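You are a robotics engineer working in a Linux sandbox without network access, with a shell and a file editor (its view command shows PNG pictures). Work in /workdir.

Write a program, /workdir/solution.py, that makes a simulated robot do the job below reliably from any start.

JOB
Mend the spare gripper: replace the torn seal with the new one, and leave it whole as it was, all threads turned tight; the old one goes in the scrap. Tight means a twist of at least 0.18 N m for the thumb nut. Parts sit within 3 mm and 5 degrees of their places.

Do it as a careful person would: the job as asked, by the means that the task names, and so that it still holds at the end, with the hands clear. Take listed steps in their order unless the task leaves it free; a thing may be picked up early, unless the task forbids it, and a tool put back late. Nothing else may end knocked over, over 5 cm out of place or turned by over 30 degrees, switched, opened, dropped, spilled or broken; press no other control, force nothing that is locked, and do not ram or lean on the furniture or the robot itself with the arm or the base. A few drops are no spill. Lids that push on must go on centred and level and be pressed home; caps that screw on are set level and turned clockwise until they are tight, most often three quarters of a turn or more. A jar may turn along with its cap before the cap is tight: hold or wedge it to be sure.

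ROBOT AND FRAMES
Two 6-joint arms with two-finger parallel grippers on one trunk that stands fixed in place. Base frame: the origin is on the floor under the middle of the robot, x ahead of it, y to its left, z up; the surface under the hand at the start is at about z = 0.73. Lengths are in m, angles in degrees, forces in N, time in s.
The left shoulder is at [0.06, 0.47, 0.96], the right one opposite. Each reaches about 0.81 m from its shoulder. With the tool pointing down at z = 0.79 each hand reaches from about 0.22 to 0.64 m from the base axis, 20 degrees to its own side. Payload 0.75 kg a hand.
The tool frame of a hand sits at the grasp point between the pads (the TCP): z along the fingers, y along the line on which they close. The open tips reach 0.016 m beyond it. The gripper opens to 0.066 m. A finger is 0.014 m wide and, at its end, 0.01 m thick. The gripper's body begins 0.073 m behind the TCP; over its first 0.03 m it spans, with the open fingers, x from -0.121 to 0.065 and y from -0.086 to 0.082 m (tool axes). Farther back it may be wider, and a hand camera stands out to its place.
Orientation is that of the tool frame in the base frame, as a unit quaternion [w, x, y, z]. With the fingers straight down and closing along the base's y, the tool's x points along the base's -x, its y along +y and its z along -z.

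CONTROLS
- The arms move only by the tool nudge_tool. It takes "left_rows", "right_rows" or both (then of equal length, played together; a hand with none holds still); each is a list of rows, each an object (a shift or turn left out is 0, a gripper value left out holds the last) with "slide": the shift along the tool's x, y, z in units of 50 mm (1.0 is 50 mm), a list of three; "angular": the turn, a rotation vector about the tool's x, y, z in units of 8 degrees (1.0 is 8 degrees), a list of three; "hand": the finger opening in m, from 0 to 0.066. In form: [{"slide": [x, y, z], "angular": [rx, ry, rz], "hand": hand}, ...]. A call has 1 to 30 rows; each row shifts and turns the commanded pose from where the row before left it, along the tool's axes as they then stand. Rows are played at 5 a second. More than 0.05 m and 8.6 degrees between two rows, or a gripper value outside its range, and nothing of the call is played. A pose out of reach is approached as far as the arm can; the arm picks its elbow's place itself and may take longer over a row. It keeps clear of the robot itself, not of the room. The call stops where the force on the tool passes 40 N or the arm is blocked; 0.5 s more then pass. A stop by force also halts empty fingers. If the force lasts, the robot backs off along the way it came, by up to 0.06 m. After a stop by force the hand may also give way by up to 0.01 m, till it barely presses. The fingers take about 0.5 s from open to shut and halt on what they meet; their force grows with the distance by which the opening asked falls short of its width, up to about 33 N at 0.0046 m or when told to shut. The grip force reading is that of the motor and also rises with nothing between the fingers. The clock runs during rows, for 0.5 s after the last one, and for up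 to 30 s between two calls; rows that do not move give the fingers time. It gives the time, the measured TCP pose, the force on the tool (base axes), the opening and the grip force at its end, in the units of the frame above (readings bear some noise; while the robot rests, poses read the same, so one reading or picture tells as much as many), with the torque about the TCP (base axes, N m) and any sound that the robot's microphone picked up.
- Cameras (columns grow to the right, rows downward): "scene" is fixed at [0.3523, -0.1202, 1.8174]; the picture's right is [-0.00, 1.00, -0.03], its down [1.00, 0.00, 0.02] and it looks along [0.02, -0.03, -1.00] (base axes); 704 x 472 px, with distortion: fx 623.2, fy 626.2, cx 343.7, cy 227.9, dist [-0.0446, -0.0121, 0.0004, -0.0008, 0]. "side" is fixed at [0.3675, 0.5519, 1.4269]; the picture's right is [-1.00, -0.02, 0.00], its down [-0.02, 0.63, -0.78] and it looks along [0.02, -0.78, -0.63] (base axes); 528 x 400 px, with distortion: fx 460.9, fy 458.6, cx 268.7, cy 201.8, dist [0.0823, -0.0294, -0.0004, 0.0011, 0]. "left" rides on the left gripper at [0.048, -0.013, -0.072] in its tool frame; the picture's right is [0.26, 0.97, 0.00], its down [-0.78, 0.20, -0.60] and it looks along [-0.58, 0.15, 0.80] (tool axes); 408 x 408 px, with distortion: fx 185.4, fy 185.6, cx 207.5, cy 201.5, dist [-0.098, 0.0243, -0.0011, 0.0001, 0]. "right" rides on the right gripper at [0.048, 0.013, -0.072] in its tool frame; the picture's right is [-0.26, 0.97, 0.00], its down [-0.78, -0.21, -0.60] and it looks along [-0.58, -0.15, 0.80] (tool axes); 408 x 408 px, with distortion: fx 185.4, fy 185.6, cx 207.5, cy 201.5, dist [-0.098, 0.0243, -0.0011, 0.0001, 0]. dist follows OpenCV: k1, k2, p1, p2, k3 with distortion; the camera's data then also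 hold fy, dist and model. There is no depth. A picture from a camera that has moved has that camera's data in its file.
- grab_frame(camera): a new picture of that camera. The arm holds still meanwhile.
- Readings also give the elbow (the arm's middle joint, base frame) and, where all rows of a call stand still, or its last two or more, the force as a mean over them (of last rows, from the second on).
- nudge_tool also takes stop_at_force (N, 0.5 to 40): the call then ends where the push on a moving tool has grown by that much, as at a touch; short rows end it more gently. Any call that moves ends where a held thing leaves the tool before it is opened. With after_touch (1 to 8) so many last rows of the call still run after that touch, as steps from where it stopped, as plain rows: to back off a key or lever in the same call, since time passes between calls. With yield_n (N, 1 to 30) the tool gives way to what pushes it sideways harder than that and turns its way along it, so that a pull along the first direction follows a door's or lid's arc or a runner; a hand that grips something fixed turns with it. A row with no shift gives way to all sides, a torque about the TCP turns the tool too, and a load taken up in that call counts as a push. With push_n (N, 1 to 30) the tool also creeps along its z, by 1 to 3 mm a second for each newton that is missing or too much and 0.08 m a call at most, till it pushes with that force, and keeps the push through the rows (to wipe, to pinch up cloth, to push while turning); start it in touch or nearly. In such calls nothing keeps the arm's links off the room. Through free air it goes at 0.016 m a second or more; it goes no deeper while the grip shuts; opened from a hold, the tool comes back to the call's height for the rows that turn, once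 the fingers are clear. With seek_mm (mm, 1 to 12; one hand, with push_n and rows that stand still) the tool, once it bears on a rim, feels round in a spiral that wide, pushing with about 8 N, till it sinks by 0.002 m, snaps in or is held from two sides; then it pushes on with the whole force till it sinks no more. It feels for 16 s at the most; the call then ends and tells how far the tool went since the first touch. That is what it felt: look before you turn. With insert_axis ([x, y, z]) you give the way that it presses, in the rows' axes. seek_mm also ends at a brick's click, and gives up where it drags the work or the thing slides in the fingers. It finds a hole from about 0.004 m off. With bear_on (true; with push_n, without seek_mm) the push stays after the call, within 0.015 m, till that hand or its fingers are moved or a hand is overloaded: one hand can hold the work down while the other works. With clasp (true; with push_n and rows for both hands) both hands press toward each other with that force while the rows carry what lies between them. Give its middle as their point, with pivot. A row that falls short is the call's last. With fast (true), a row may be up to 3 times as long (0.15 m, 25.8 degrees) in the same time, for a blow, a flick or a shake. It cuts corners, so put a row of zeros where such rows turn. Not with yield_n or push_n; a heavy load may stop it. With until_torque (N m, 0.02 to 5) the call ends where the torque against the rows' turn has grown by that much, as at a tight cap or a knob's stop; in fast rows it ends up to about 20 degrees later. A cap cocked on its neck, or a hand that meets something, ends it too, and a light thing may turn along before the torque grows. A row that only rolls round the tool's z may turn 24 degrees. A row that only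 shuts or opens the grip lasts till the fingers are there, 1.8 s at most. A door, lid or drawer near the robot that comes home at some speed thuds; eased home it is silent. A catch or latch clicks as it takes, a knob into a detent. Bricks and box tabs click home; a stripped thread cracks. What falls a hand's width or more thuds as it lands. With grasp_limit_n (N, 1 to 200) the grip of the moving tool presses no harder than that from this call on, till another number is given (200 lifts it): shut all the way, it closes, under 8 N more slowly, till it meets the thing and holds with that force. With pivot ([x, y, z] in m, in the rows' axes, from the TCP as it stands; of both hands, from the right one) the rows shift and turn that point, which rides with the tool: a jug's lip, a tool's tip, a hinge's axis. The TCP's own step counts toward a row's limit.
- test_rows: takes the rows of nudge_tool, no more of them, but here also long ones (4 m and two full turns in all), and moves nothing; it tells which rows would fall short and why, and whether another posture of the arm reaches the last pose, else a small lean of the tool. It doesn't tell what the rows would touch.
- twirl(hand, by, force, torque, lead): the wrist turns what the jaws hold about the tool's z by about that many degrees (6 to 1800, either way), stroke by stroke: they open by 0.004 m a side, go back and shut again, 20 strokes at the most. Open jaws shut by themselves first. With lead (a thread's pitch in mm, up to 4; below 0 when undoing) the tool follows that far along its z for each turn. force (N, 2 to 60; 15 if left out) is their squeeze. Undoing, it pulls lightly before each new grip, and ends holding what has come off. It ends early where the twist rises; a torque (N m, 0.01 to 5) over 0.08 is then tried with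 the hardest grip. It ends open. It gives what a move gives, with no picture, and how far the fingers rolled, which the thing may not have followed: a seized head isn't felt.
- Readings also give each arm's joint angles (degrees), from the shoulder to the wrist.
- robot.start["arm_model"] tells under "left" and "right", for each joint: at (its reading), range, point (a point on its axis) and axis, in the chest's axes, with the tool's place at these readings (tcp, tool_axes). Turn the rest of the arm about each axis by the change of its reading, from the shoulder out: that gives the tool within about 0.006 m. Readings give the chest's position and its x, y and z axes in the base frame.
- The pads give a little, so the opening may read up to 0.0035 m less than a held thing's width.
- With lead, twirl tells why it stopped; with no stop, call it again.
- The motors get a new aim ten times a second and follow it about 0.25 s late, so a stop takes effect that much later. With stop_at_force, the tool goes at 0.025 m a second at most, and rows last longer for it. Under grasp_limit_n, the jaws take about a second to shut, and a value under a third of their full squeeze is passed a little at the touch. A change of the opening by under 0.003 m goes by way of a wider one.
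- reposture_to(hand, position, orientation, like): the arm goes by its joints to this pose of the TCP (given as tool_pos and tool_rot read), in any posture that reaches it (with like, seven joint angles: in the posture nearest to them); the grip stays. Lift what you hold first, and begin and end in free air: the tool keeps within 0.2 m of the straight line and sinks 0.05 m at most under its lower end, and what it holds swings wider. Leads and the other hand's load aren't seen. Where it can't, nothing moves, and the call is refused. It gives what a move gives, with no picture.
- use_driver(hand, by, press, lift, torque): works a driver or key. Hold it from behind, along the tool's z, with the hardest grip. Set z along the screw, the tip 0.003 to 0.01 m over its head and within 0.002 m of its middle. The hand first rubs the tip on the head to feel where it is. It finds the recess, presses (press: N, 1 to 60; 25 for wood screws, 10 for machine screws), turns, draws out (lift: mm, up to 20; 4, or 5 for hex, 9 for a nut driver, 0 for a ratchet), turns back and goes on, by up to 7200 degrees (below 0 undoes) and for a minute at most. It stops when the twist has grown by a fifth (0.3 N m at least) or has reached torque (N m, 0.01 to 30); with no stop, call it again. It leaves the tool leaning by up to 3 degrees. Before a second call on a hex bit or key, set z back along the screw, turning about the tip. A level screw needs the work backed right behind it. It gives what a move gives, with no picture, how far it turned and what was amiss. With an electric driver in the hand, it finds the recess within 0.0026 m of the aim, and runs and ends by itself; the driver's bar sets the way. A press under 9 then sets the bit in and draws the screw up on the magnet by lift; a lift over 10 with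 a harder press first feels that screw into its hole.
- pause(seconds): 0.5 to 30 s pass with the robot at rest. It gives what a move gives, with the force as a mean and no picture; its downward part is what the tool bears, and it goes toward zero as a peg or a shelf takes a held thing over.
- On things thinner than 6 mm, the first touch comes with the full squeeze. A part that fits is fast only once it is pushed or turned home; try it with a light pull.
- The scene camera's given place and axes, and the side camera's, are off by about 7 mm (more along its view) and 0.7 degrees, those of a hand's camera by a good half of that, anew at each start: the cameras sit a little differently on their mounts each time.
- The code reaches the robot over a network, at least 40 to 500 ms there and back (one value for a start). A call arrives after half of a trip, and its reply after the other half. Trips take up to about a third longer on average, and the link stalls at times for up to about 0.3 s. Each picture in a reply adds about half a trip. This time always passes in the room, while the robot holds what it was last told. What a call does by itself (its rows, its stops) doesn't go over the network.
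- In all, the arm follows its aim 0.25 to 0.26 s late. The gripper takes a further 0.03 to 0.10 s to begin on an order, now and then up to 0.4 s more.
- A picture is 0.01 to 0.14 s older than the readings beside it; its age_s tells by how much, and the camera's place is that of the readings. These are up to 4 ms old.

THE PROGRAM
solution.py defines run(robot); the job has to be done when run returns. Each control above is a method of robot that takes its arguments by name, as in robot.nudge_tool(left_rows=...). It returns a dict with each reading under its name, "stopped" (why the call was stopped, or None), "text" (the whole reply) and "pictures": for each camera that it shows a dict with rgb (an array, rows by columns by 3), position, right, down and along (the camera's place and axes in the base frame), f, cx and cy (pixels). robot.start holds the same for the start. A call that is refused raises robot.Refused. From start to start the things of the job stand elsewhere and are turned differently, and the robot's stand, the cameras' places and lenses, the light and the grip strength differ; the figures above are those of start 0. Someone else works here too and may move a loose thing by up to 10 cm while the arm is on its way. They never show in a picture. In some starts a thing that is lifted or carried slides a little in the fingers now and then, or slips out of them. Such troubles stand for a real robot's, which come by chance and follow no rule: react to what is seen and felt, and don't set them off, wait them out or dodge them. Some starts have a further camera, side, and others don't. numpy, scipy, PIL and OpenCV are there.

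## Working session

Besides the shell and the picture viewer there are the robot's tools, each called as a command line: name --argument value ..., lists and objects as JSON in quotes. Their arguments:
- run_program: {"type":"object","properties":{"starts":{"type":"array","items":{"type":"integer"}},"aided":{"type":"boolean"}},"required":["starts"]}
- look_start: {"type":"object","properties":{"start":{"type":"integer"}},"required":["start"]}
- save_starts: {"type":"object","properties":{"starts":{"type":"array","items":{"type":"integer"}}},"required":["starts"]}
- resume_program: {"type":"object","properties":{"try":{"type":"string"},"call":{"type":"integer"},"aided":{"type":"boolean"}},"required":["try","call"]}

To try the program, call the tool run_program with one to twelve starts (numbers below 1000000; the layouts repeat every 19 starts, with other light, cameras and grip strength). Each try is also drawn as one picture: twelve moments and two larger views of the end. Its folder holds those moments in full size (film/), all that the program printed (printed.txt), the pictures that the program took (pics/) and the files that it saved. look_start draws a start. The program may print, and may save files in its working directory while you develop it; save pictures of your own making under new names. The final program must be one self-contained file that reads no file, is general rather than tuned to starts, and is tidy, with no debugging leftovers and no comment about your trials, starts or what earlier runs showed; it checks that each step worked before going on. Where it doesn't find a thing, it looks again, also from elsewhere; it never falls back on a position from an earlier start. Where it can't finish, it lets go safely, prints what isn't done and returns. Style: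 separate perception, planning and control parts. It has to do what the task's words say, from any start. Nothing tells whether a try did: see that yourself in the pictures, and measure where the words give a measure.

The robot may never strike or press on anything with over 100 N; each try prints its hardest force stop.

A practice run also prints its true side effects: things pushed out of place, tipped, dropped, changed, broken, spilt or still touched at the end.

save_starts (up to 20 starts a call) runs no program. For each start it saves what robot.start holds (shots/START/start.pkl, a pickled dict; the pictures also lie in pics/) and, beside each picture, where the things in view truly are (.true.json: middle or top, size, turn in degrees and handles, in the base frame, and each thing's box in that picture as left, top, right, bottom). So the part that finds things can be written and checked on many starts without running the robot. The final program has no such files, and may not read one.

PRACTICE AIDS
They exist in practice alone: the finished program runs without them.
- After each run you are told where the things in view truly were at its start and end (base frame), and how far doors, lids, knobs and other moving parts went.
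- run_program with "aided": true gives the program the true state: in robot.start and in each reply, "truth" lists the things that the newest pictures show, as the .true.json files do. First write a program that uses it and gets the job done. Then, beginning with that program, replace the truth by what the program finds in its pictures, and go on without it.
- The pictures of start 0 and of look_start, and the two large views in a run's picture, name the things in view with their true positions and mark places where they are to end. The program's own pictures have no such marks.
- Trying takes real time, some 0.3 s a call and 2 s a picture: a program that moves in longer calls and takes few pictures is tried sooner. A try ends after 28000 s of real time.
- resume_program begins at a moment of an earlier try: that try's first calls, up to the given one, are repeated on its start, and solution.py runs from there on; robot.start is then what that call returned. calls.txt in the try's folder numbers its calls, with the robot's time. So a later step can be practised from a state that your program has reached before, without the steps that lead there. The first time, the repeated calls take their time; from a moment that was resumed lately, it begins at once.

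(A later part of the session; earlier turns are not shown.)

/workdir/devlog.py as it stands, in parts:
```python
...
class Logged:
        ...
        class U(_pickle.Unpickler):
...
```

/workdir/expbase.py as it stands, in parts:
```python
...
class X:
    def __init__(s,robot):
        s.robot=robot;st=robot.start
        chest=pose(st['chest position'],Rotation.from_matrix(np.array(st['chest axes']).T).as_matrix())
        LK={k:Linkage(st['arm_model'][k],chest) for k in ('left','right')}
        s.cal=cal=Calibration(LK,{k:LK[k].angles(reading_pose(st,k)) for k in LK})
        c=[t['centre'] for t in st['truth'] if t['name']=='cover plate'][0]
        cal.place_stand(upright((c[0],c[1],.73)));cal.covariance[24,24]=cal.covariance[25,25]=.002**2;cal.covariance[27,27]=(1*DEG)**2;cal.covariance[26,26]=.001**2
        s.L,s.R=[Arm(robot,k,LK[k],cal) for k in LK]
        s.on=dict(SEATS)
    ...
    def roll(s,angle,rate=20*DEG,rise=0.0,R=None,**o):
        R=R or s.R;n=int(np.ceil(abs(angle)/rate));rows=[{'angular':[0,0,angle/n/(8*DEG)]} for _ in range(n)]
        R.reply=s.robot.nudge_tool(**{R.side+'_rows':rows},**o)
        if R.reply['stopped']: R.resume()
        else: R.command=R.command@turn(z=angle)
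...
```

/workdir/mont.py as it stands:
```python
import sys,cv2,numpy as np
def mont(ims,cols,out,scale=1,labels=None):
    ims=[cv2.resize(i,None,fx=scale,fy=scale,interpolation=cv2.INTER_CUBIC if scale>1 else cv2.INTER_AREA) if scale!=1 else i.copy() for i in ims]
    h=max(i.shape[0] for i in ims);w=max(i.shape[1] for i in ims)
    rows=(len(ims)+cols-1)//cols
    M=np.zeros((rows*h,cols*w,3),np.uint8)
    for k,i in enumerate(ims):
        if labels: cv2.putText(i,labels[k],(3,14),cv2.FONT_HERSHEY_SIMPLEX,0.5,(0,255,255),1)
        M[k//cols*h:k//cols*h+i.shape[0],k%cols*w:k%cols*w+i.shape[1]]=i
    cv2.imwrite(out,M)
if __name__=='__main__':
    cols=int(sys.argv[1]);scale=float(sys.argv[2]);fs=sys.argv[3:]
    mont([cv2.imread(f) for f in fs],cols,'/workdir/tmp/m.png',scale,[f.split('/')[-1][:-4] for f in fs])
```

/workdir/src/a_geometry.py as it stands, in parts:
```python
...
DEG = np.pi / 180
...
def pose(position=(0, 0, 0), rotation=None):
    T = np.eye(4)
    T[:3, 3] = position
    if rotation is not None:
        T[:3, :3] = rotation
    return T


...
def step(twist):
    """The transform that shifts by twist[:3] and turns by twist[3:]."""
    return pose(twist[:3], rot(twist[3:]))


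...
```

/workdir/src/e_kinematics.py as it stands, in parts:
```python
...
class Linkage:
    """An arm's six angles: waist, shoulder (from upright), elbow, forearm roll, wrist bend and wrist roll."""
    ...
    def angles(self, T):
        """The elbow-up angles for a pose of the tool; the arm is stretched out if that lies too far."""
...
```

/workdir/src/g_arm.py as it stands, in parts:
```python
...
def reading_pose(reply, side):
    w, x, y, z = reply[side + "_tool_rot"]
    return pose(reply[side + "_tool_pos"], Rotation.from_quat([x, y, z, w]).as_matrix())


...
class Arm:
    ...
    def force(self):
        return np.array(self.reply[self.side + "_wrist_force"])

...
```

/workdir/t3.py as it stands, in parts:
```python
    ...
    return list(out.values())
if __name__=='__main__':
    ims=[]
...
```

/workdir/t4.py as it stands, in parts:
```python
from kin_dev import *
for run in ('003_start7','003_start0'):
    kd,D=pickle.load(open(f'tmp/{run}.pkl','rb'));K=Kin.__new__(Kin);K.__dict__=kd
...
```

View /workdir/tmp/m.png

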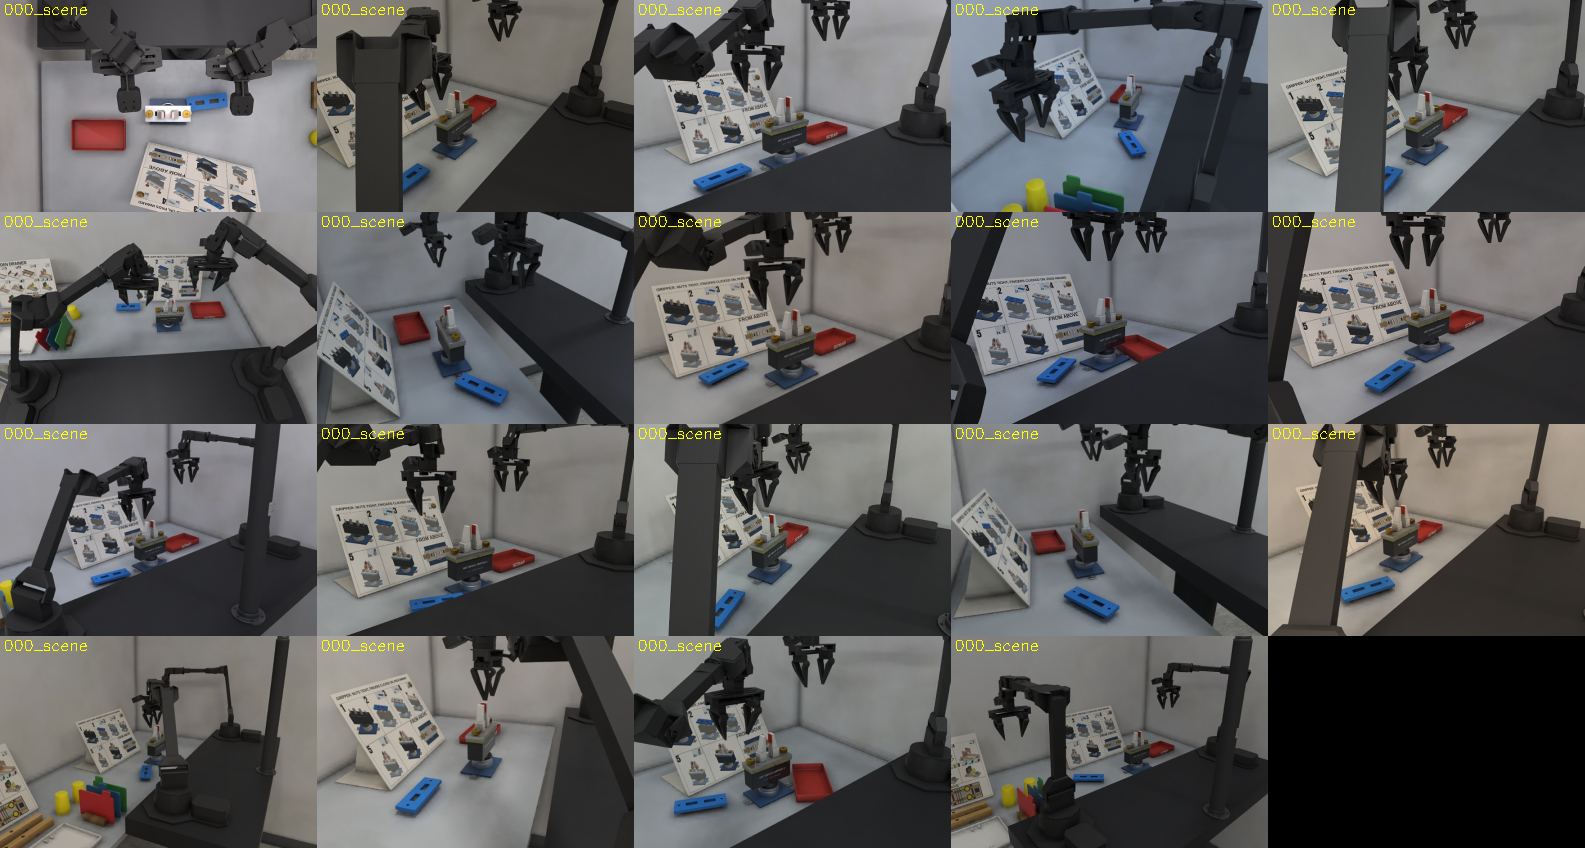

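```bash
cd /workdir; cat > jfit.py <<'E'
from dev import *
from scipy.optimize import least_squares
def series(run,side):
    log=pickle.load(open(f'runs/{run}/log.pkl','rb'));st=log[0][2]
    chest=pose(st['chest position'],Rotation.from_matrix(np.array(st['chest axes']).T).as_matrix())
    L=Linkage(st['arm_model'][side],chest);C=reading_pose(st,side)
    ts=[0];us=[L.angles(C)];obs=[];tp=0
    for name,kw,r in log[1:]:
        if name not in('nudge_tool','pause'):
            if name in('twirl','reposture_to'): break
            continue
        rows=kw.get(side+'_rows') or []
        if r['stopped'] or any(k in kw for k in('push_n','yield_n')): break
        if any('hand' in x and x['hand']<.02 for x in rows) and run[:3]>'003': break
        t1=r['time']-.5;t0=t1-.2*len(rows)
        if rows:
            t0=max(t0,ts[-1]+.01);ts.append(t0);us.append(us[-1])
            for k,x in enumerate(rows):
                C=C@step(np.r_[np.array(x.get('slide',[0,0,0]))*.05,np.array(x.get('angular',[0,0,0]))*8*DEG])
                ts.append(t0+(k+1)*(t1-t0)/len(rows));us.append(L.angles(C))
        obs.append((r['time'],L.angles(reading_pose(r,side)),np.array(r[side+'_wrist_force'])))
    return L,np.array(ts),np.array(us),obs
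def grav(U):
    a=np.sin(U[:,1]);b=np.sin(U[:,1]+U[:,2]);return a,b
def sim(ts,us,tobs,h,tau,tf,bias,delay=.15,dt=.05):
    T=np.arange(0,tobs[-1]+dt,dt);U=np.stack([np.interp(T-delay,ts,us[:,j]) for j in range(6)],1);U=U+bias(U)
    q=us[0].copy();Q=np.zeros_like(U);kf=1-np.exp(-dt/tf)
    for k in range(len(T)):
        e=U[k]-q;c=np.clip(e,-h,h);q=q+c*dt/tau+(e-c)*kf;Q[k]=q
    return np.stack([np.interp(tobs,T,Q[:,j]) for j in range(6)],1)
if __name__=='__main__':
  for run,side in [('002_start7','right'),('003_start7','right'),('003_start0','right'),('004_start0','right'),('002_start7','left'),('003_start0','left')]:
    L,ts,us,obs=series(run,side);to=np.array([o[0] for o in obs]);qo=np.array([o[1] for o in obs])
    if len(us)<30: continue
    def model(p):
        p=p.reshape(-1,6)
        return sim(ts,us,to,p[0]*DEG,np.exp(p[1]),np.exp(p[2]),lambda U:(p[3]+p[4]*(grav(U)[0][:,None]-.5))*DEG)
    p0=np.array([[.2,.85,.35,.17,.21,.21],[1.6]*6,[-2.3]*6,[0]*6,[0]*6]).ravel()
    W=np.repeat([.1,.05,.05,.1,.03],6)
    # joints are independent: one column at a time for all six
    p=p0.copy()
    for it in range(8):
        m=model(p);r=(qo-m)/DEG;J=np.stack([(model(p+np.repeat(np.eye(5)[k],6)*.01)-m)/DEG/.01 for k in range(5)],-1);P=p.reshape(5,6)
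        for j in range(6):
            w=1/np.sqrt(1+(r[:,j]/.15)**2);A=np.r_[J[:,j]*w[:,None],np.diag(W[::6])];b=np.r_[r[:,j]*w,W[::6]*(p0.reshape(5,6)-P)[:,j]]
            P[:,j]+=.7*np.linalg.lstsq(A,b,rcond=None)[0]
    P=p.reshape(5,6);r=(qo-model(p))/DEG
    print(run,side,len(to),'h',P[0],'tau',np.exp(P[1]),'tf',np.exp(P[2]),'\n     b',P[3],'bg',P[4],'rms',r.std(0),'med',np.median(abs(r),0))
E
time python3 jfit.py
```

```text
Traceback (most recent call last):
  File "/workdir/jfit.py", line 33, in <module>
    L,ts,us,obs=series(run,side);to=np.array([o[0] for o in obs]);qo=np.array([o[1] for o in obs])
                ~~~~~~^^^^^^^^^^
  File "/workdir/jfit.py", line 5, in series
    chest=pose(st['chest position'],Rotation.from_matrix(np.array(st['chest axes']).T).as_matrix())
               ~~^^^^^^^^^^^^^^^^^^
IndexError: only integers, slices (`:`), ellipsis (`...`), numpy.newaxis (`None`) and integer or boolean arrays are valid indices

real	0m1.721s
user	0m1.231s
sys	0m0.301s
```

```bash
cd /workdir; python3 - <<'E'
import pickle
for run in ['002_start7','003_start7','004_start0','005_start0']:
    log=pickle.load(open(f'runs/{run}/log.pkl','rb'))
    print(run,[ (type(x).__name__, (list(x)[:4] if isinstance(x,dict) else str(x)[:30])) for x in log[0]], [ (type(x).__name__, (list(x)[:4] if isinstance(x,dict) else str(x)[:30])) for x in log[1]])
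E
```

```text
002_start7 [('str', 'go'), ('ndarray', '[0.3  0.25 1.05]'), ('ndarray', '[[-1.  0.  0.]\n [ 0.  1.  0.]\n'), ('dict', ['stopped', 'text', 'time', 'left_tool_pos'])] [('str', 'go'), ('ndarray', '[ 0.364 -0.13   1.03 ]'), ('ndarray', '[[-1.  0.  0.]\n [ 0.  1.  0.]\n'), ('dict', ['stopped', 'text', 'time', 'left_tool_pos'])]
003_start7 [('str', 'start'), ('dict', []), ('dict', ['stopped', 'text', 'time', 'left_tool_pos'])] [('str', 'nudge_tool'), ('dict', ['left_rows']), ('dict', ['stopped', 'text', 'time', 'left_tool_pos'])]
004_start0 [('str', 'start'), ('dict', []), ('dict', ['stopped', 'text', 'time', 'left_tool_pos'])] [('str', 'nudge_tool'), ('dict', ['left_rows']), ('dict', ['stopped', 'text', 'time', 'left_tool_pos'])]
005_start0 [('str', 'start'), ('dict', []), ('dict', ['stopped', 'text', 'time', 'left_tool_pos'])] [('str', 'nudge_tool'), ('dict', ['left_rows']), ('dict', ['stopped', 'text', 'time', 'left_tool_pos'])]
```

```bash
cd /workdir; sed -i "s/('002_start7','right'),//; s/('002_start7','left'),/('003_start7','left'),/" jfit.py; time python3 jfit.py
```

```text
003_start7 right 57 h [0.1  0.67 0.44 0.17 0.29 0.05] tau [ 1.28 38.97 10.65 28.32  3.04  5.22] tf [0.09 0.26 0.07 0.1  0.21 0.19] 
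     b [ 0.05  0.36  0.06 -0.39  0.02 -0.01] bg [ 0.25  1.04  0.18 -0.68  0.33 -0.51] rms [0.2  0.21 0.29 0.12 0.22 0.22] med [0.13 0.09 0.14 0.08 0.13 0.12]
003_start0 right 57 h [0.1  0.76 0.42 0.15 0.23 0.14] tau [10.72 17.94  9.66  2.71  8.59 40.44] tf [0.12 0.14 0.2  0.08 0.17 0.1 ] 
     b [-0.08  0.59 -0.16  0.19  0.17 -0.14] bg [ 0.32  0.68 -1.65 -0.82  1.02  0.56] rms [0.11 0.4  0.72 0.14 0.43 0.16] med [0.07 0.12 0.15 0.06 0.15 0.13]
004_start0 right 152 h [0.17 0.83 0.08 0.23 0.23 0.26] tau [19.74 25.97 10.53  1.38  0.81  1.24] tf [0.12 0.1  0.59 0.07 0.21 0.17] 
     b [-0.15  0.36  0.1   0.14  0.09 -0.11] bg [ 0.1   1.66  0.61  0.3  -0.27 -0.24] rms [0.09 0.15 0.27 0.1  0.21 0.14] med [0.06 0.11 0.17 0.07 0.12 0.1 ]
real	0m13.557s
user	0m12.207s
sys	0m0.221s
```

```bash
cd /workdir; cut -c1-200 runs/009_start0/printed.txt | head -70; ls runs/009_start0/pics/*.png | wc -l; ls runs/009_start0/pics/*.png | xargs -n1 basename | tr '\n' ' '
```

```text
locate seal [  -1.1   -0.2    0.9 |  -0.0   1.4   0.8] match 0.80 n 258 [374.92  16.62 744.89]
locate seal [   0.1    0.2    0.0 |   0.1   0.9   0.1] match 0.79 n 230 [375.    16.86 744.93]
at seal [ -39.6  156.8   31.0 |   0.0   0.1  97.3] q5 -35.4 F [ 1.3  1.  -1.1] M [-0.13, -0.01, 0.01] w 0.0662 0.0  {'time': 469.0, 'stops so far': '1, the hardest at 40 N'}
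shut [ -39.7  156.6   31.3 |   0.0   0.1  97.3] q5 -35.4 F [-3.4 -5.  -0.4] M [0.12, -0.02, 0.05] w 0.0535 32.9  {'time': 470.4, 'stops so far': '1, the hardest at 40 N'}
inhand seal [   3.4    2.1   -0.6 |  -0.7   0.2  -0.8] match 0.21 n 132 hold [  -7.4   -3.6  -16.9 |  -0.5   0.6 -90.5] sd [   0.2    0.3    1.4 |   1.9   1.0   0.3]
CHECKPOINT sealheld call 299
look 302 [  -0.0   -0.2   -0.1 |   0.1   0.1  -0.0] match 0.93 n 89
inhand seal [  -1.2    0.0   -0.0 |   1.2  -0.2  -0.9] match 0.05 n 131 hold [  -7.4   -2.4  -16.9 |   0.3  -0.5 -91.4] sd [   0.6    1.5    1.2 |   1.9   0.9   0.9]
look 304 [   0.1    0.2   -0.4 |  -0.4  -0.0   0.0] match 0.99 n 71
inhand seal [  -0.3    0.0   -0.2 |   0.3   0.0  -0.2] match 0.02 n 131 hold [  -7.4   -2.1  -17.1 |   0.6  -0.7 -91.6] sd [   1.0    1.5    1.4 |   1.9   1.0   0.9]
False
above part [   0.2   -0.3  153.0 |   0.2  -0.1   0.3] F [-1.8 -1.6 -0.9] M [0.12, -0.07, 0.03] w 0.0001  
down 0.146 part [  -0.2   -0.6  143.0 |  -0.1   0.2  -0.1] F [ 2.6  2.3 -1. ] M [-0.1, 0.09, 0.03] w 0.0001  
   true seal [0.375, 0.017, 0.749] -83.0 0 [0.744, 0.754]
   true cover plate [0.336, -0.519, 0.734] 179.0 0 [0.73, 0.739]
   true torn seal [0.531, -0.202, 0.748] -102.0 150 [0.73, 0.766]
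   true seal block [0.376, 0.017, 0.737] -82.0 0 [0.73, 0.744]
down 0.138 part [   0.8    0.1  137.6 |  -0.0  -0.0  -0.2] F [ 1.7  1.1 -0.6] M [0.08, -0.14, 0.0] w 0.0001  
   true seal [0.375, 0.017, 0.749] -83.0 0 [0.744, 0.754]
   true cover plate [0.336, -0.519, 0.734] 179.0 0 [0.73, 0.739]
   true torn seal [0.531, -0.202, 0.748] -102.0 150 [0.73, 0.766]
   true seal block [0.376, 0.017, 0.737] -82.0 0 [0.73, 0.744]
down 0.128 part [   0.2   -0.3  127.7 |   0.1  -0.1  -0.1] F [-1.5 -0.8 -1.1] M [0.06, -0.1, 0.0] w 0.0001  
   true seal [0.375, 0.017, 0.749] -83.0 0 [0.744, 0.754]
   true cover plate [0.336, -0.519, 0.734] 179.0 0 [0.73, 0.739]
   true torn seal [0.531, -0.202, 0.748] -102.0 150 [0.73, 0.766]
   true seal block [0.376, 0.017, 0.737] -82.0 0 [0.73, 0.744]
down 0.109 part [  -0.3   -0.4  110.8 |   0.2  -0.1  -0.1] F [-0.8 -1.1  0.8] M [0.0, 0.0, 0.0] w 0.0001  
   true seal [0.375, 0.017, 0.749] -83.0 0 [0.744, 0.754]
   true cover plate [0.336, -0.519, 0.734] 179.0 0 [0.73, 0.739]
   true torn seal [0.531, -0.202, 0.748] -102.0 150 [0.73, 0.766]
   true seal block [0.376, 0.017, 0.737] -82.0 0 [0.73, 0.744]
look 326 [   0.1   -0.1    0.2 |  -0.1  -0.1  -0.0] match 0.32 n 426
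   true seal [0.375, 0.017, 0.749] -83.0 0 [0.744, 0.754]
   true cover plate [0.336, -0.519, 0.734] 179.0 0 [0.73, 0.739]
   true torn seal [0.531, -0.202, 0.748] -102.0 150 [0.73, 0.766]
   true seal block [0.376, 0.017, 0.737] -82.0 0 [0.73, 0.744]
locate plate [  -1.8    4.4   -1.1 |  -0.1   0.2   0.8] match 1.00 n 340 [ 339.4  -518.32  728.87]
locate plate [   0.0    0.0    0.1 |  -0.0   0.1   0.0] match 1.00 n 323 [ 339.43 -518.35  728.94]
at plate [ -76.6 -387.3   17.4 |  -0.0   0.0  -0.4] q5 -5.0 F [-1.4  1.4  0.8] M [-0.02, -0.04, 0.03] w 0.0661 0.0  {'time': 534.7, 'stops so far': '1, the hardest at 40 N'}
shut [ -76.4 -387.3   17.4 |  -0.0  -0.1  -0.4] q5 -5.0 F [-0.6 -0.1  3.5] M [0.23, 0.2, -0.05] w 0.0557 32.7  {'time': 536.1, 'stops so far': '1, the hardest at 40 N'}
inhand plate [  -0.5    0.1   -0.3 |  -0.0   0.1  -0.0] match 0.92 n 302 hold [  -0.4    0.0  -18.7 |  -0.0   0.1 -90.1] sd [   0.1    0.1    0.1 |   0.1   0.3   0.1]
CHECKPOINT plateheld call 343
look 346 [  -0.4    0.3    0.2 |  -0.0  -0.0  -0.0] match 0.28 n 58
inhand plate [  -5.0   -0.1   -1.0 |   0.3  -0.2   0.9] match 0.31 n 137 hold [  -0.5    5.0  -19.7 |   0.1  -0.3 -89.2] sd [   0.3    1.5    0.9 |   1.6   1.0   0.4]
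look 348 [  -1.0    1.3    0.4 |   0.1  -0.1  -0.1] match 0.22 n 254
inhand plate [  -0.7    0.5   -0.5 |   0.9   0.1   2.3] match 0.24 n 140 hold [  -0.0    5.7  -20.2 |   0.9  -0.8 -86.9] sd [   0.2    0.4    0.7 |   1.1   1.0   0.3]
True
above part [   0.0    0.4  153.9 |   0.1   0.1  -0.5] F [ 0.3  0.7 -0.2] M [-0.05, 0.16, -0.06] w 0.0  
down 0.146 part [   1.5   -0.1  145.7 |   0.0  -0.1  -0.2] F [ 1.   1.  -0.6] M [0.02, -0.1, 0.0] w 0.0  
   true seal [0.375, 0.017, 0.749] -83.0 0 [0.744, 0.754]
   true cover plate [0.365, -0.38, 0.748] -118.0 12 [0.73, 0.766]
   true torn seal [0.531, -0.202, 0.748] -102.0 150 [0.73, 0.766]
   true seal block [0.376, 0.017, 0.737] -82.0 0 [0.73, 0.744]
down 0.138 part [   1.0   -0.3  139.1 |   0.2  -0.3  -0.1] F [ 3.1  2.3 -0.6] M [-0.04, 0.0, -0.01] w 0.0  
   true seal [0.375, 0.017, 0.749] -83.0 0 [0.744, 0.754]
   true cover plate [0.365, -0.38, 0.748] -118.0 12 [0.73, 0.766]
   true torn seal [0.531, -0.202, 0.748] -102.0 150 [0.73, 0.766]
   true seal block [0.376, 0.017, 0.737] -82.0 0 [0.73, 0.744]
down 0.128 part [   0.8   -0.5  128.3 |   0.1  -0.3  -0.2] F [-1.3 -0.9 -1.4] M [0.03, -0.1, 0.02] w 0.0  
   true seal [0.375, 0.017, 0.749] -83.0 0 [0.744, 0.754]
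   true cover plate [0.365, -0.38, 0.748] -118.0 12 [0.73, 0.766]
   true torn seal [0.531, -0.202, 0.748] -102.0 150 [0.73, 0.766]
   true seal block [0.376, 0.017, 0.737] -82.0 0 [0.73, 0.744]
down 0.119 part [   0.0    0.0  120.0 |   0.2  -0.2  -0.2] F [ 0.4 -0.6  0.4] M [0.05, -0.01, 0.01] w 0.0  
   true seal [0.375, 0.017, 0.749] -83.0 0 [0.744, 0.754]
   true cover plate [0.365, -0.38, 0.748] -118.0 12 [0.73, 0.766]
   true torn seal [0.531, -0.202, 0.748] -102.0 150 [0.73, 0.766]
   true seal block [0.376, 0.017, 0.737] -82.0 0 [0.73, 0.744]
look 368 [  -0.1    0.1    0.5 |  -0.1  -0.1  -0.1] match 0.32 n 451
32
322_right.png 325_right.png 327_right.png 345_right.png 349_right.png 351_right.png 363_right.png 365_right.png 367_right.png 369_right.png 371_right.png 374_right.png 379_right.png 381_right.png 391_right.png 395_right.png 398_right.png 407_right.png 409_right.png 411_right.png 413_right.png 415_right.png 418_right.png 423_right.png 425_right.png 433_right.png 436_right.png 438_right.png 440_right.png 450_right.png 452_right.png 454_right.png 
```

```bash
cd /workdir; sed -n '/^def main/,$p' runs/010_start0/solution.py; cut -c1-190 runs/010_start0/printed.txt | grep -v '^   true' | head -60
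```

```text
def main(robot):
    s=robot.restore('/workdir/runs/008_start0/ck_plate.pkl');R,at=s.R,s.at
    def W(x,y,z,yaw): return upright((x,y,.73+z),yaw*DEG)@FLIP
    s.look()
    G=at(0,0,.136,90);R.glide(shift(z=.02)@G,.01);R.settle(shift(z=.02)@G);R.glide(G,.005);R.settle(G);s.say('at plate')
    R.grip(0);s.say('shut')
    R.held=('plate',inv(R.tool)@s.cal.stand()@SEATS['plate']);del s.on['plate'];s.inhand()
    R.glide(at(0,0,.2,90),.005);s.say('lift');s.inhand();s.truth('plate','torn')
    R.glide(W(.34,-.52,.2,0),.03);s.inhand();R.glide(W(.34,-.52,.03,0),.02);s.inhand()
    for depth in (None,.019,.017,.015,.012):
        if depth:
            T=s.locate('plate',upright(T[:3,3],yaw_of(T)),spread(4,(1,1,3)));G=T@upright((0,0,depth),-90*DEG)@FLIP
            R.glide(shift(z=.012)@G,.005);R.settle(shift(z=.012)@G,tries=3);R.glide(G,.003);s.say('at %.3f'%depth);R.grip(0);s.say('shut');R.held=('plate',inv(R.tool)@T);s.inhand()
        for k in range(4):
            stop=R.follow(R.line(R.tool,W(.30,-.53,.05,10),.02)+R.line(W(.30,-.53,.05,10),W(.36,-.52,.03,-10),.02)+R.line(W(.36,-.52,.03,-10),W(.30,-.53,.05,10),.02)+R.line(W(.30,-.53,.05,10),W(.34,-.52,.03,0),.02))
            s.say('moved')
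            if stop: break
            s.inhand()
        if not stop: R.glide(W(.34,-.52,.014,0),.004);s.say('down')
        T=R.tool@R.held[1];T[2,3]=.73
        R.grip(.066);R.held=None;R.glide(W(.34,-.52,.06,0),.01);s.peek();s.truth('plate')
        t=[t for t in robot.truth if t['name']=='cover plate'][0];T=upright((*t['centre'][:2],.73),(t['yaw']-90)*DEG)
        if np.sin(yaw_of(T))<0: T=T@turn(z=np.pi)
look 209 [   0.3   -0.2   -0.4 |   0.0  -0.1  -0.1] match 0.95 n 453
at plate [   0.1    0.2  137.3 |   0.1  -0.2  90.1] q5 -42.2 F [ 0.5  0.5 -0.7] M [0.02, -0.03, -0.03] w 0.0662 0.0  {'time': 353.7}
shut [   0.2    0.1  137.3 |   0.1  -0.2  90.1] q5 -42.2 F [1.9 1.9 0.4] M [0.0, -0.03, 0.0] w 0.0551 33.3  {'time': 355.1}
inhand plate [   0.2    0.6    0.3 |   0.1  -0.3   0.2] match 0.79 n 299 hold [   0.5    0.0  -15.0 |  -0.2  -0.1 -89.9] sd [   0.1    0.1    0.1 |   0.1   0.3   0.1]
lift [  -0.3   -1.2  197.1 |  -0.0   0.5  90.1] q5 -42.2 F [-1.6 -0.4 -3.2] M [0.02, -0.05, 0.0] w 0.0551 32.7  {'time': 359.2}
inhand plate [  -0.1    0.0    0.2 |  -0.3  -0.2  -0.1] match 0.90 n 297 hold [   0.5    0.2  -14.8 |  -0.6  -0.0 -90.1] sd [   0.1    0.1    0.1 |   0.1   0.3   0.1]
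inhand plate [   0.2   -0.2   -0.4 |   0.6  -0.7   0.1] match 0.77 n 298 hold [   0.3   -0.0  -15.2 |  -0.8  -1.1 -90.0] sd [   0.1    0.1    0.1 |   0.1   0.4   0.1]
inhand plate [   0.0    0.1    0.1 |  -0.2   1.1  -0.1] match 0.97 n 300 hold [   0.4   -0.0  -15.1 |  -0.1   0.0 -90.0] sd [   0.1    0.1    0.1 |   0.1   0.3   0.1]
moved [ -80.3 -383.2   26.7 |   0.7   0.0  -0.5] q5 -6.4 F [ 0.6 -0.1 -2.6] M [0.01, 0.08, -0.05] w 0.0551 33.6  {'time': 370.6}
inhand plate [   0.0   -0.1   -6.2 |  -0.2  -0.1  -0.1] match 1.00 n 303 hold [   0.4   -0.0  -21.3 |  -0.2   0.1 -90.1] sd [   0.1    0.1    0.1 |   0.1   0.3   0.1]
moved [ -80.4 -384.3   28.3 |   1.0  -0.1  -0.3] q5 -7.4 F [ 0.4 -0.5 -3.4] M [0.09, 0.11, -0.05] w 0.0551 33.4  {'time': 374.8}
inhand plate [   0.0   -0.0   -0.0 |   0.0   0.0  -0.0] match 0.99 n 303 hold [   0.3   -0.0  -21.3 |  -0.2   0.1 -90.1] sd [   0.1    0.1    0.1 |   0.1   0.3   0.1]
moved [ -79.8 -383.6   29.6 |   1.0   0.0  -0.2] q5 -7.5 F [-0.7  1.2 -3.4] M [-0.07, -0.09, 0.07] w 0.0551 33.0  {'time': 379.0}
inhand plate [  -0.0   -0.0    0.0 |   0.0   0.0   0.0] match 1.00 n 303 hold [   0.3   -0.0  -21.3 |  -0.2   0.1 -90.1] sd [   0.1    0.1    0.1 |   0.1   0.3   0.1]
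moved [ -79.7 -384.5   28.2 |   0.7   0.0  -0.4] q5 -6.6 F [-0.4 -0.5 -3. ] M [-0.01, -0.09, -0.09] w 0.0551 33.5  {'time': 383.2}
inhand plate [   0.0   -0.0    0.0 |  -0.0  -0.0  -0.0] match 1.00 n 303 hold [   0.3   -0.0  -21.3 |  -0.2   0.1 -90.1] sd [   0.1    0.1    0.1 |   0.1   0.3   0.1]
down [ -77.1 -383.6   16.7 |   0.9  -0.6  -0.5] q5 -7.2 F [-2.6  1.2 13.6] M [-0.31, 0.1, 0.0] w 0.0552 32.4  {'time': 385.3}
locate plate [   1.0   -2.9   -1.1 |  -0.0   0.0   0.7] match 1.00 n 334 [ 339.91 -514.09  728.92]
at 0.019 [ -77.5 -382.4   17.8 |  -0.1  -0.1  -0.8] q5 -3.7 F [-1.4 -0.5 -2.4] M [-0.03, -0.11, -0.04] w 0.0659 0.0  {'time': 397.6}
shut [ -77.6 -381.9   17.9 |   0.1  -0.0  -0.5] q5 -4.2 F [-1.2 -0.6  0.5] M [0.03, -0.13, -0.04] w 0.0553 33.5  {'time': 399.1}
inhand plate [   1.6    0.2   -0.2 |   0.0   0.1   0.2] match 1.00 n 303 hold [   0.5   -0.0  -19.0 |  -0.0   0.1  90.0] sd [   0.1    0.1    0.1 |   0.1   0.3   0.1]
moved [ -78.5 -387.7   29.1 |   0.1  -0.1   0.2] q5 -6.3 F [-0.8  0.3 -2.7] M [-0.05, -0.13, 0.0] w 0.0553 33.2  {'time': 403.2}
inhand plate [   0.0    0.0    0.1 |  -0.0  -0.3   0.0] match 0.99 n 303 hold [   0.5    0.0  -18.9 |   0.2  -0.1  90.0] sd [   0.1    0.1    0.1 |   0.1   0.3   0.1]
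moved [ -79.2 -388.9   29.9 |   0.2   0.0   0.0] q5 -6.6 F [-1.1 -0.2 -2.4] M [-0.07, -0.09, 0.02] w 0.0553 32.9  {'time': 407.4}
inhand plate [   0.0    0.0    0.0 |   0.0  -0.0  -0.0] match 0.99 n 303 hold [   0.4    0.0  -18.9 |   0.2  -0.1  90.0] sd [   0.1    0.1    0.1 |   0.1   0.3   0.1]
moved [ -78.1 -387.8   29.3 |  -0.1   0.0  -0.3] q5 -5.1 F [-1.2  1.1 -2.7] M [-0.02, -0.11, -0.04] w 0.0553 33.1  {'time': 411.5}
inhand plate [   0.0    0.0    0.0 |  -0.0  -0.0   0.0] match 0.99 n 303 hold [   0.4    0.0  -18.9 |   0.2  -0.2  90.0] sd [   0.1    0.1    0.1 |   0.1   0.3   0.1]
moved [ -77.6 -388.7   30.0 |   0.0  -0.1   0.0] q5 -6.0 F [ 2.6  0.3 -4. ] M [-0.04, 0.11, 0.07] w 0.0553 33.0  {'time': 415.8}
inhand plate [   0.0    0.0    0.0 |   0.0  -0.0  -0.0] match 0.99 n 303 hold [   0.4    0.0  -18.9 |   0.3  -0.2  90.0] sd [   0.1    0.1    0.1 |   0.1   0.3   0.1]
down [ -75.6 -388.5   17.5 |   0.0  -0.6  -0.1] q5 -6.1 F [0.  0.2 2.1] M [-0.05, 0.24, 0.01] w 0.0557 33.1  {'time': 417.9}
locate plate [   1.1   -3.4   -1.3 |  -0.0  -0.1   0.2] match 1.00 n 335 [ 342.41 -518.95  728.74]
at 0.017 [ -73.9 -386.8   16.1 |   0.3  -0.2   0.3] q5 -6.6 F [ 1.1  0.1 -1.3] M [0.0, 0.12, 0.07] w 0.0659 0.1  {'time': 430.2}
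shut [ -73.9 -387.3   16.2 |   0.2  -0.2   0.1] q5 -6.1 F [-0.4  0.2 -0.3] M [-0.08, -0.08, 0.03] w 0.0555 32.9  {'time': 431.6}
inhand plate [   1.2    0.3    0.0 |  -0.0   0.0  -0.0] match 0.99 n 298 hold [  -0.9   -0.0  -17.3 |   0.0   0.3  89.7] sd [   0.1    0.1    0.1 |   0.1   0.3   0.1]
moved [ -77.6 -388.8   30.6 |  -0.1   0.0  -0.1] q5 -5.5 F [ 3.8 -1.3 -4.4] M [0.04, 0.14, 0.01] w 0.0555 33.0  {'time': 435.8}
inhand plate [   0.0    0.0    0.1 |  -0.0  -0.3   0.0] match 0.97 n 298 hold [  -1.0    0.0  -17.2 |   0.3   0.0  89.7] sd [   0.1    0.1    0.1 |   0.1   0.3   0.1]
moved [ -79.3 -389.1   29.1 |   0.0   0.3  -0.2] q5 -5.8 F [-0.3  0.7 -3.2] M [-0.04, -0.1, -0.04] w 0.0555 33.2  {'time': 439.9}
inhand plate [   0.0    0.0    0.0 |   0.0  -0.1   0.0] match 0.98 n 298 hold [  -1.0    0.0  -17.2 |   0.3  -0.0  89.7] sd [   0.1    0.1    0.1 |   0.1   0.3   0.1]
moved [ -79.0 -387.3   28.2 |   0.3   0.1   0.0] q5 -6.3 F [ 0.4  0.7 -4.5] M [-0.08, -0.1, 0.04] w 0.0555 33.2  {'time': 444.1}
inhand plate [   0.0    0.0    0.0 |   0.0  -0.0   0.0] match 0.99 n 298 hold [  -1.0    0.0  -17.2 |   0.3  -0.0  89.7] sd [   0.1    0.1    0.1 |   0.1   0.3   0.1]
moved [ -78.2 -388.0   30.1 |  -0.1  -0.1  -0.2] q5 -5.3 F [-0.2  0.9 -3.3] M [0.01, -0.09, -0.06] w 0.0555 32.6  {'time': 448.2}
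inhand plate [  -0.0    0.0    0.0 |  -0.0   0.0  -0.0] match 0.97 n 298 hold [  -1.0    0.0  -17.2 |   0.3  -0.0  89.7] sd [   0.1    0.1    0.1 |   0.1   0.3   0.1]
down [ -78.3 -387.8   15.8 |   0.3  -0.2   0.2] q5 -6.9 F [-5.   1.7  9.1] M [-0.32, -0.25, 0.05] w 0.0555 33.0  {'time': 450.6}
locate plate [   0.8   -2.8   -1.1 |  -0.0   0.1   0.2] match 0.99 n 329 [ 337.81 -518.25  728.86]
at 0.015 [ -78.8 -387.1   14.5 |   0.2  -0.1   0.5] q5 -6.7 F [-1.6 -0.2  7.6] M [0.3, -0.06, 0.17] w 0.0658 0.0  {'time': 462.9}
shut [ -78.9 -386.7   14.6 |   0.1  -0.1   0.5] q5 -6.3 F [-3.7  2.1  2.7] M [0.12, -0.28, 0.06] w 0.0554 33.9  {'time': 464.3}
inhand plate [   1.0    0.0   -0.1 |  -0.0   0.2   0.0] match 1.00 n 299 hold [  -0.3   -0.0  -15.7 |  -0.2   0.3  89.4] sd [   0.0    0.1    0.1 |   0.1   0.3   0.1]
moved [ -79.0 -389.7   27.0 |   0.0   0.6  -0.2] q5 -5.7 F [-1.2  0.2 -3.5] M [-0.02, -0.14, -0.03] w 0.0554 33.3  {'time': 468.4}
inhand plate [   0.0    0.0    0.1 |  -0.0  -0.3   0.0] match 0.97 n 299 hold [  -0.3   -0.0  -15.7 |   0.1   0.0  89.4] sd [   0.1    0.1    0.1 |   0.1   0.3   0.1]
moved [ -78.2 -389.6   27.9 |   0.0   0.6  -0.6] q5 -5.3 F [ 1.2  0.3 -3.8] M [0.0, -0.02, 0.0] w 0.0554 33.1  {'time': 472.6}
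inhand plate [   0.0    0.0    0.0 |   0.0  -0.0   0.0] match 0.97 n 299 hold [  -0.3   -0.0  -15.6 |   0.1   0.0  89.4] sd [   0.1    0.1    0.1 |   0.1   0.3   0.1]
moved [ -78.8 -389.2   26.9 |   0.0   0.6  -0.3] q5 -5.5 F [-1.4  0.7 -1.8] M [0.03, -0.12, -0.07] w 0.0554 32.9  {'time': 476.7}
inhand plate [  -0.0    0.0    0.0 |   0.0  -0.0   0.0] match 0.97 n 299 hold [  -0.3   -0.0  -15.6 |   0.1   0.0  89.4] sd [   0.1    0.1    0.1 |   0.1   0.3   0.1]
moved [ -83.6 -389.5   27.6 |   0.2   0.7   0.7] q5 -7.1 F [ 3.3  0.2 -4.7] M [0.0, -0.15, -0.05] w 0.0001 26.1 stopped in row 16 (right hand): the held thing left the tool; the commanded po
locate plate [   0.8   -3.7   -1.1 |   0.1  -0.1   0.8] match 1.00 n 300 [ 320.7  -522.99  728.89]
at 0.012 [ -96.3 -393.4   14.8 |  -0.0  -0.0   3.6] q5 -11.1 F [-1.7  1.1  8.2] M [0.39, -0.07, 0.06] w 0.066 0.1  {'time': 493.6}
shut [ -95.8 -392.2   14.6 |   0.1  -0.1   3.7] q5 -11.5 F [0.2 0.2 8.4] M [-0.25, 0.32, 0.1] w 0.0553 32.6  {'time': 495.0}
inhand plate [   0.1    0.1   -0.3 |   0.0  -0.0   0.0] match 0.99 n 298 hold [  -0.5   -0.0  -15.9 |   0.1   0.2  89.7] sd [   0.1    0.1    0.1 |   0.1   0.3   0.1]
moved [ -76.6 -390.1   30.8 |  -0.0   0.2  -0.1] q5 -5.9 F [ 1.9  0.6 -3.9] M [-0.02, 0.14, 0.02] w 0.0553 33.0  {'time': 499.2}
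inhand plate [   0.0    0.0    0.1 |  -0.0  -0.4   0.0] match 0.97 n 298 hold [  -0.5    0.0  -15.8 |   0.3  -0.1  89.7] sd [   0.1    0.1    0.1 |   0.1   0.3   0.1]
```

```bash
cd /workdir; sed -n '/^def main/,$p' runs/009_start0/solution.py | head -40; python3 - <<'E'
import pickle
for run in ['008_start0','009_start0','010_start0']:
    log=pickle.load(open(f'runs/{run}/log.pkl','rb'));n=0;prev=None
    for name,kw,r in log:
        if name in('nudge_tool','grab_frame','pause'): n+=1
        if r and 'right_gripper_width' in r:
            if r.get('stopped') or r.get('heard'): print(run,n,r['time'],len(kw.get('right_rows',[])),'from',prev and prev['right_tool_pos'],'to',r['right_tool_pos'],r['right_gripper_width'],r.get('heard'),(r['stopped'] or '')[:90])
            prev=r
E
```

```text
def main(robot):
    s=robot.restore('/workdir/runs/008_start0/ck_bare.pkl');R,at=s.R,s.at
    pick(s,'seal',upright((.376,.017,.744),7*DEG),upright((0,.010,.017),90*DEG)@FLIP,.066)
    robot.checkpoint('sealheld',s)
    slab_on(s,'seal',0)
    R.glide(at(0,0,.24,0),.03)
    pick(s,'plate',upright((.335,-.52,.73),-91*DEG),upright((0,0,.0175),90*DEG)@FLIP,.066)
    robot.checkpoint('plateheld',s)
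    slab_on(s,'plate',0)
    R.glide(at(0,0,.24,0),.03)
    pick(s,'nut',upright((.388,-.32,.73),0),upright((0,0,.020),0)@FLIP,.04)
    def aim(z,yaw): return s.cal.stand()@upright((0,-STUD_Y,z),yaw*DEG)@inv(R.held[1])
    R.glide(aim(.2,90),.03);s.look();R.glide(aim(.16,90),.01);v=s.look();s.inhand(v=v);R.glide(aim(.147,90),.004);v=s.look();s.inhand(v=v)
    print(R.settle(aim(.146,90),across=.0006,point=R.held[1][:3,3]));s.sayp('above')
    robot.checkpoint('nutabove',s)
    for z in (.141,.137,.133):
        R.glide(aim(z,90),.002);s.sayp('down %.3f'%z);s.peek();s.truth('nut')
    robot.checkpoint('nuton',s)
009_start0 21 472.6 6 from [0.3759, 0.0229, 0.7635] to [0.3748, 0.0225, 0.79] 0.0001 None stopped in row 6 (right hand): the held thing left the tool; the commanded pose is now the
009_start0 68 542.7 16 from [0.3372, -0.5229, 0.9691] to [0.3648, -0.3997, 0.9659] 0.0 None stopped in row 7 (right hand): the held thing left the tool; the commanded pose is now the
009_start0 69 546.5 16 from [0.3648, -0.3997, 0.9659] to [0.3626, -0.1413, 0.919] 0.0 thud 
009_start0 101 589.4 3 from [0.3896, -0.3191, 0.7714] to [0.39, -0.319, 0.7715] 0.0398 None stopped in row 3 (right hand): the force on the tool passed its limit at 43 N (the reading
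009_start0 102 590.7 7 from [0.39, -0.319, 0.7715] to [0.3912, -0.3188, 0.7717] 0.0402 None stopped in row 4 (right hand): the force on the tool passed its limit at 48 N (the reading
009_start0 103 591.7 3 from [0.3912, -0.3188, 0.7717] to [0.3928, -0.3182, 0.7717] 0.04 None stopped in row 3 (right hand): the force on the tool passed its limit at 52 N (the reading
010_start0 79 480.8 16 from [0.3355, -0.5216, 0.758] to [0.3307, -0.5218, 0.7587] 0.0001 None stopped in row 16 (right hand): the held thing left the tool; the commanded pose is now th
```

```bash
cd /workdir/runs/009_start0/pics; python3 /workdir/mont.py 4 0.95 345_right.png 349_right.png 351_right.png 391_right.png 395_right.png 398_right.png 327_right.png 325_right.png
```

```text
(no output)
```

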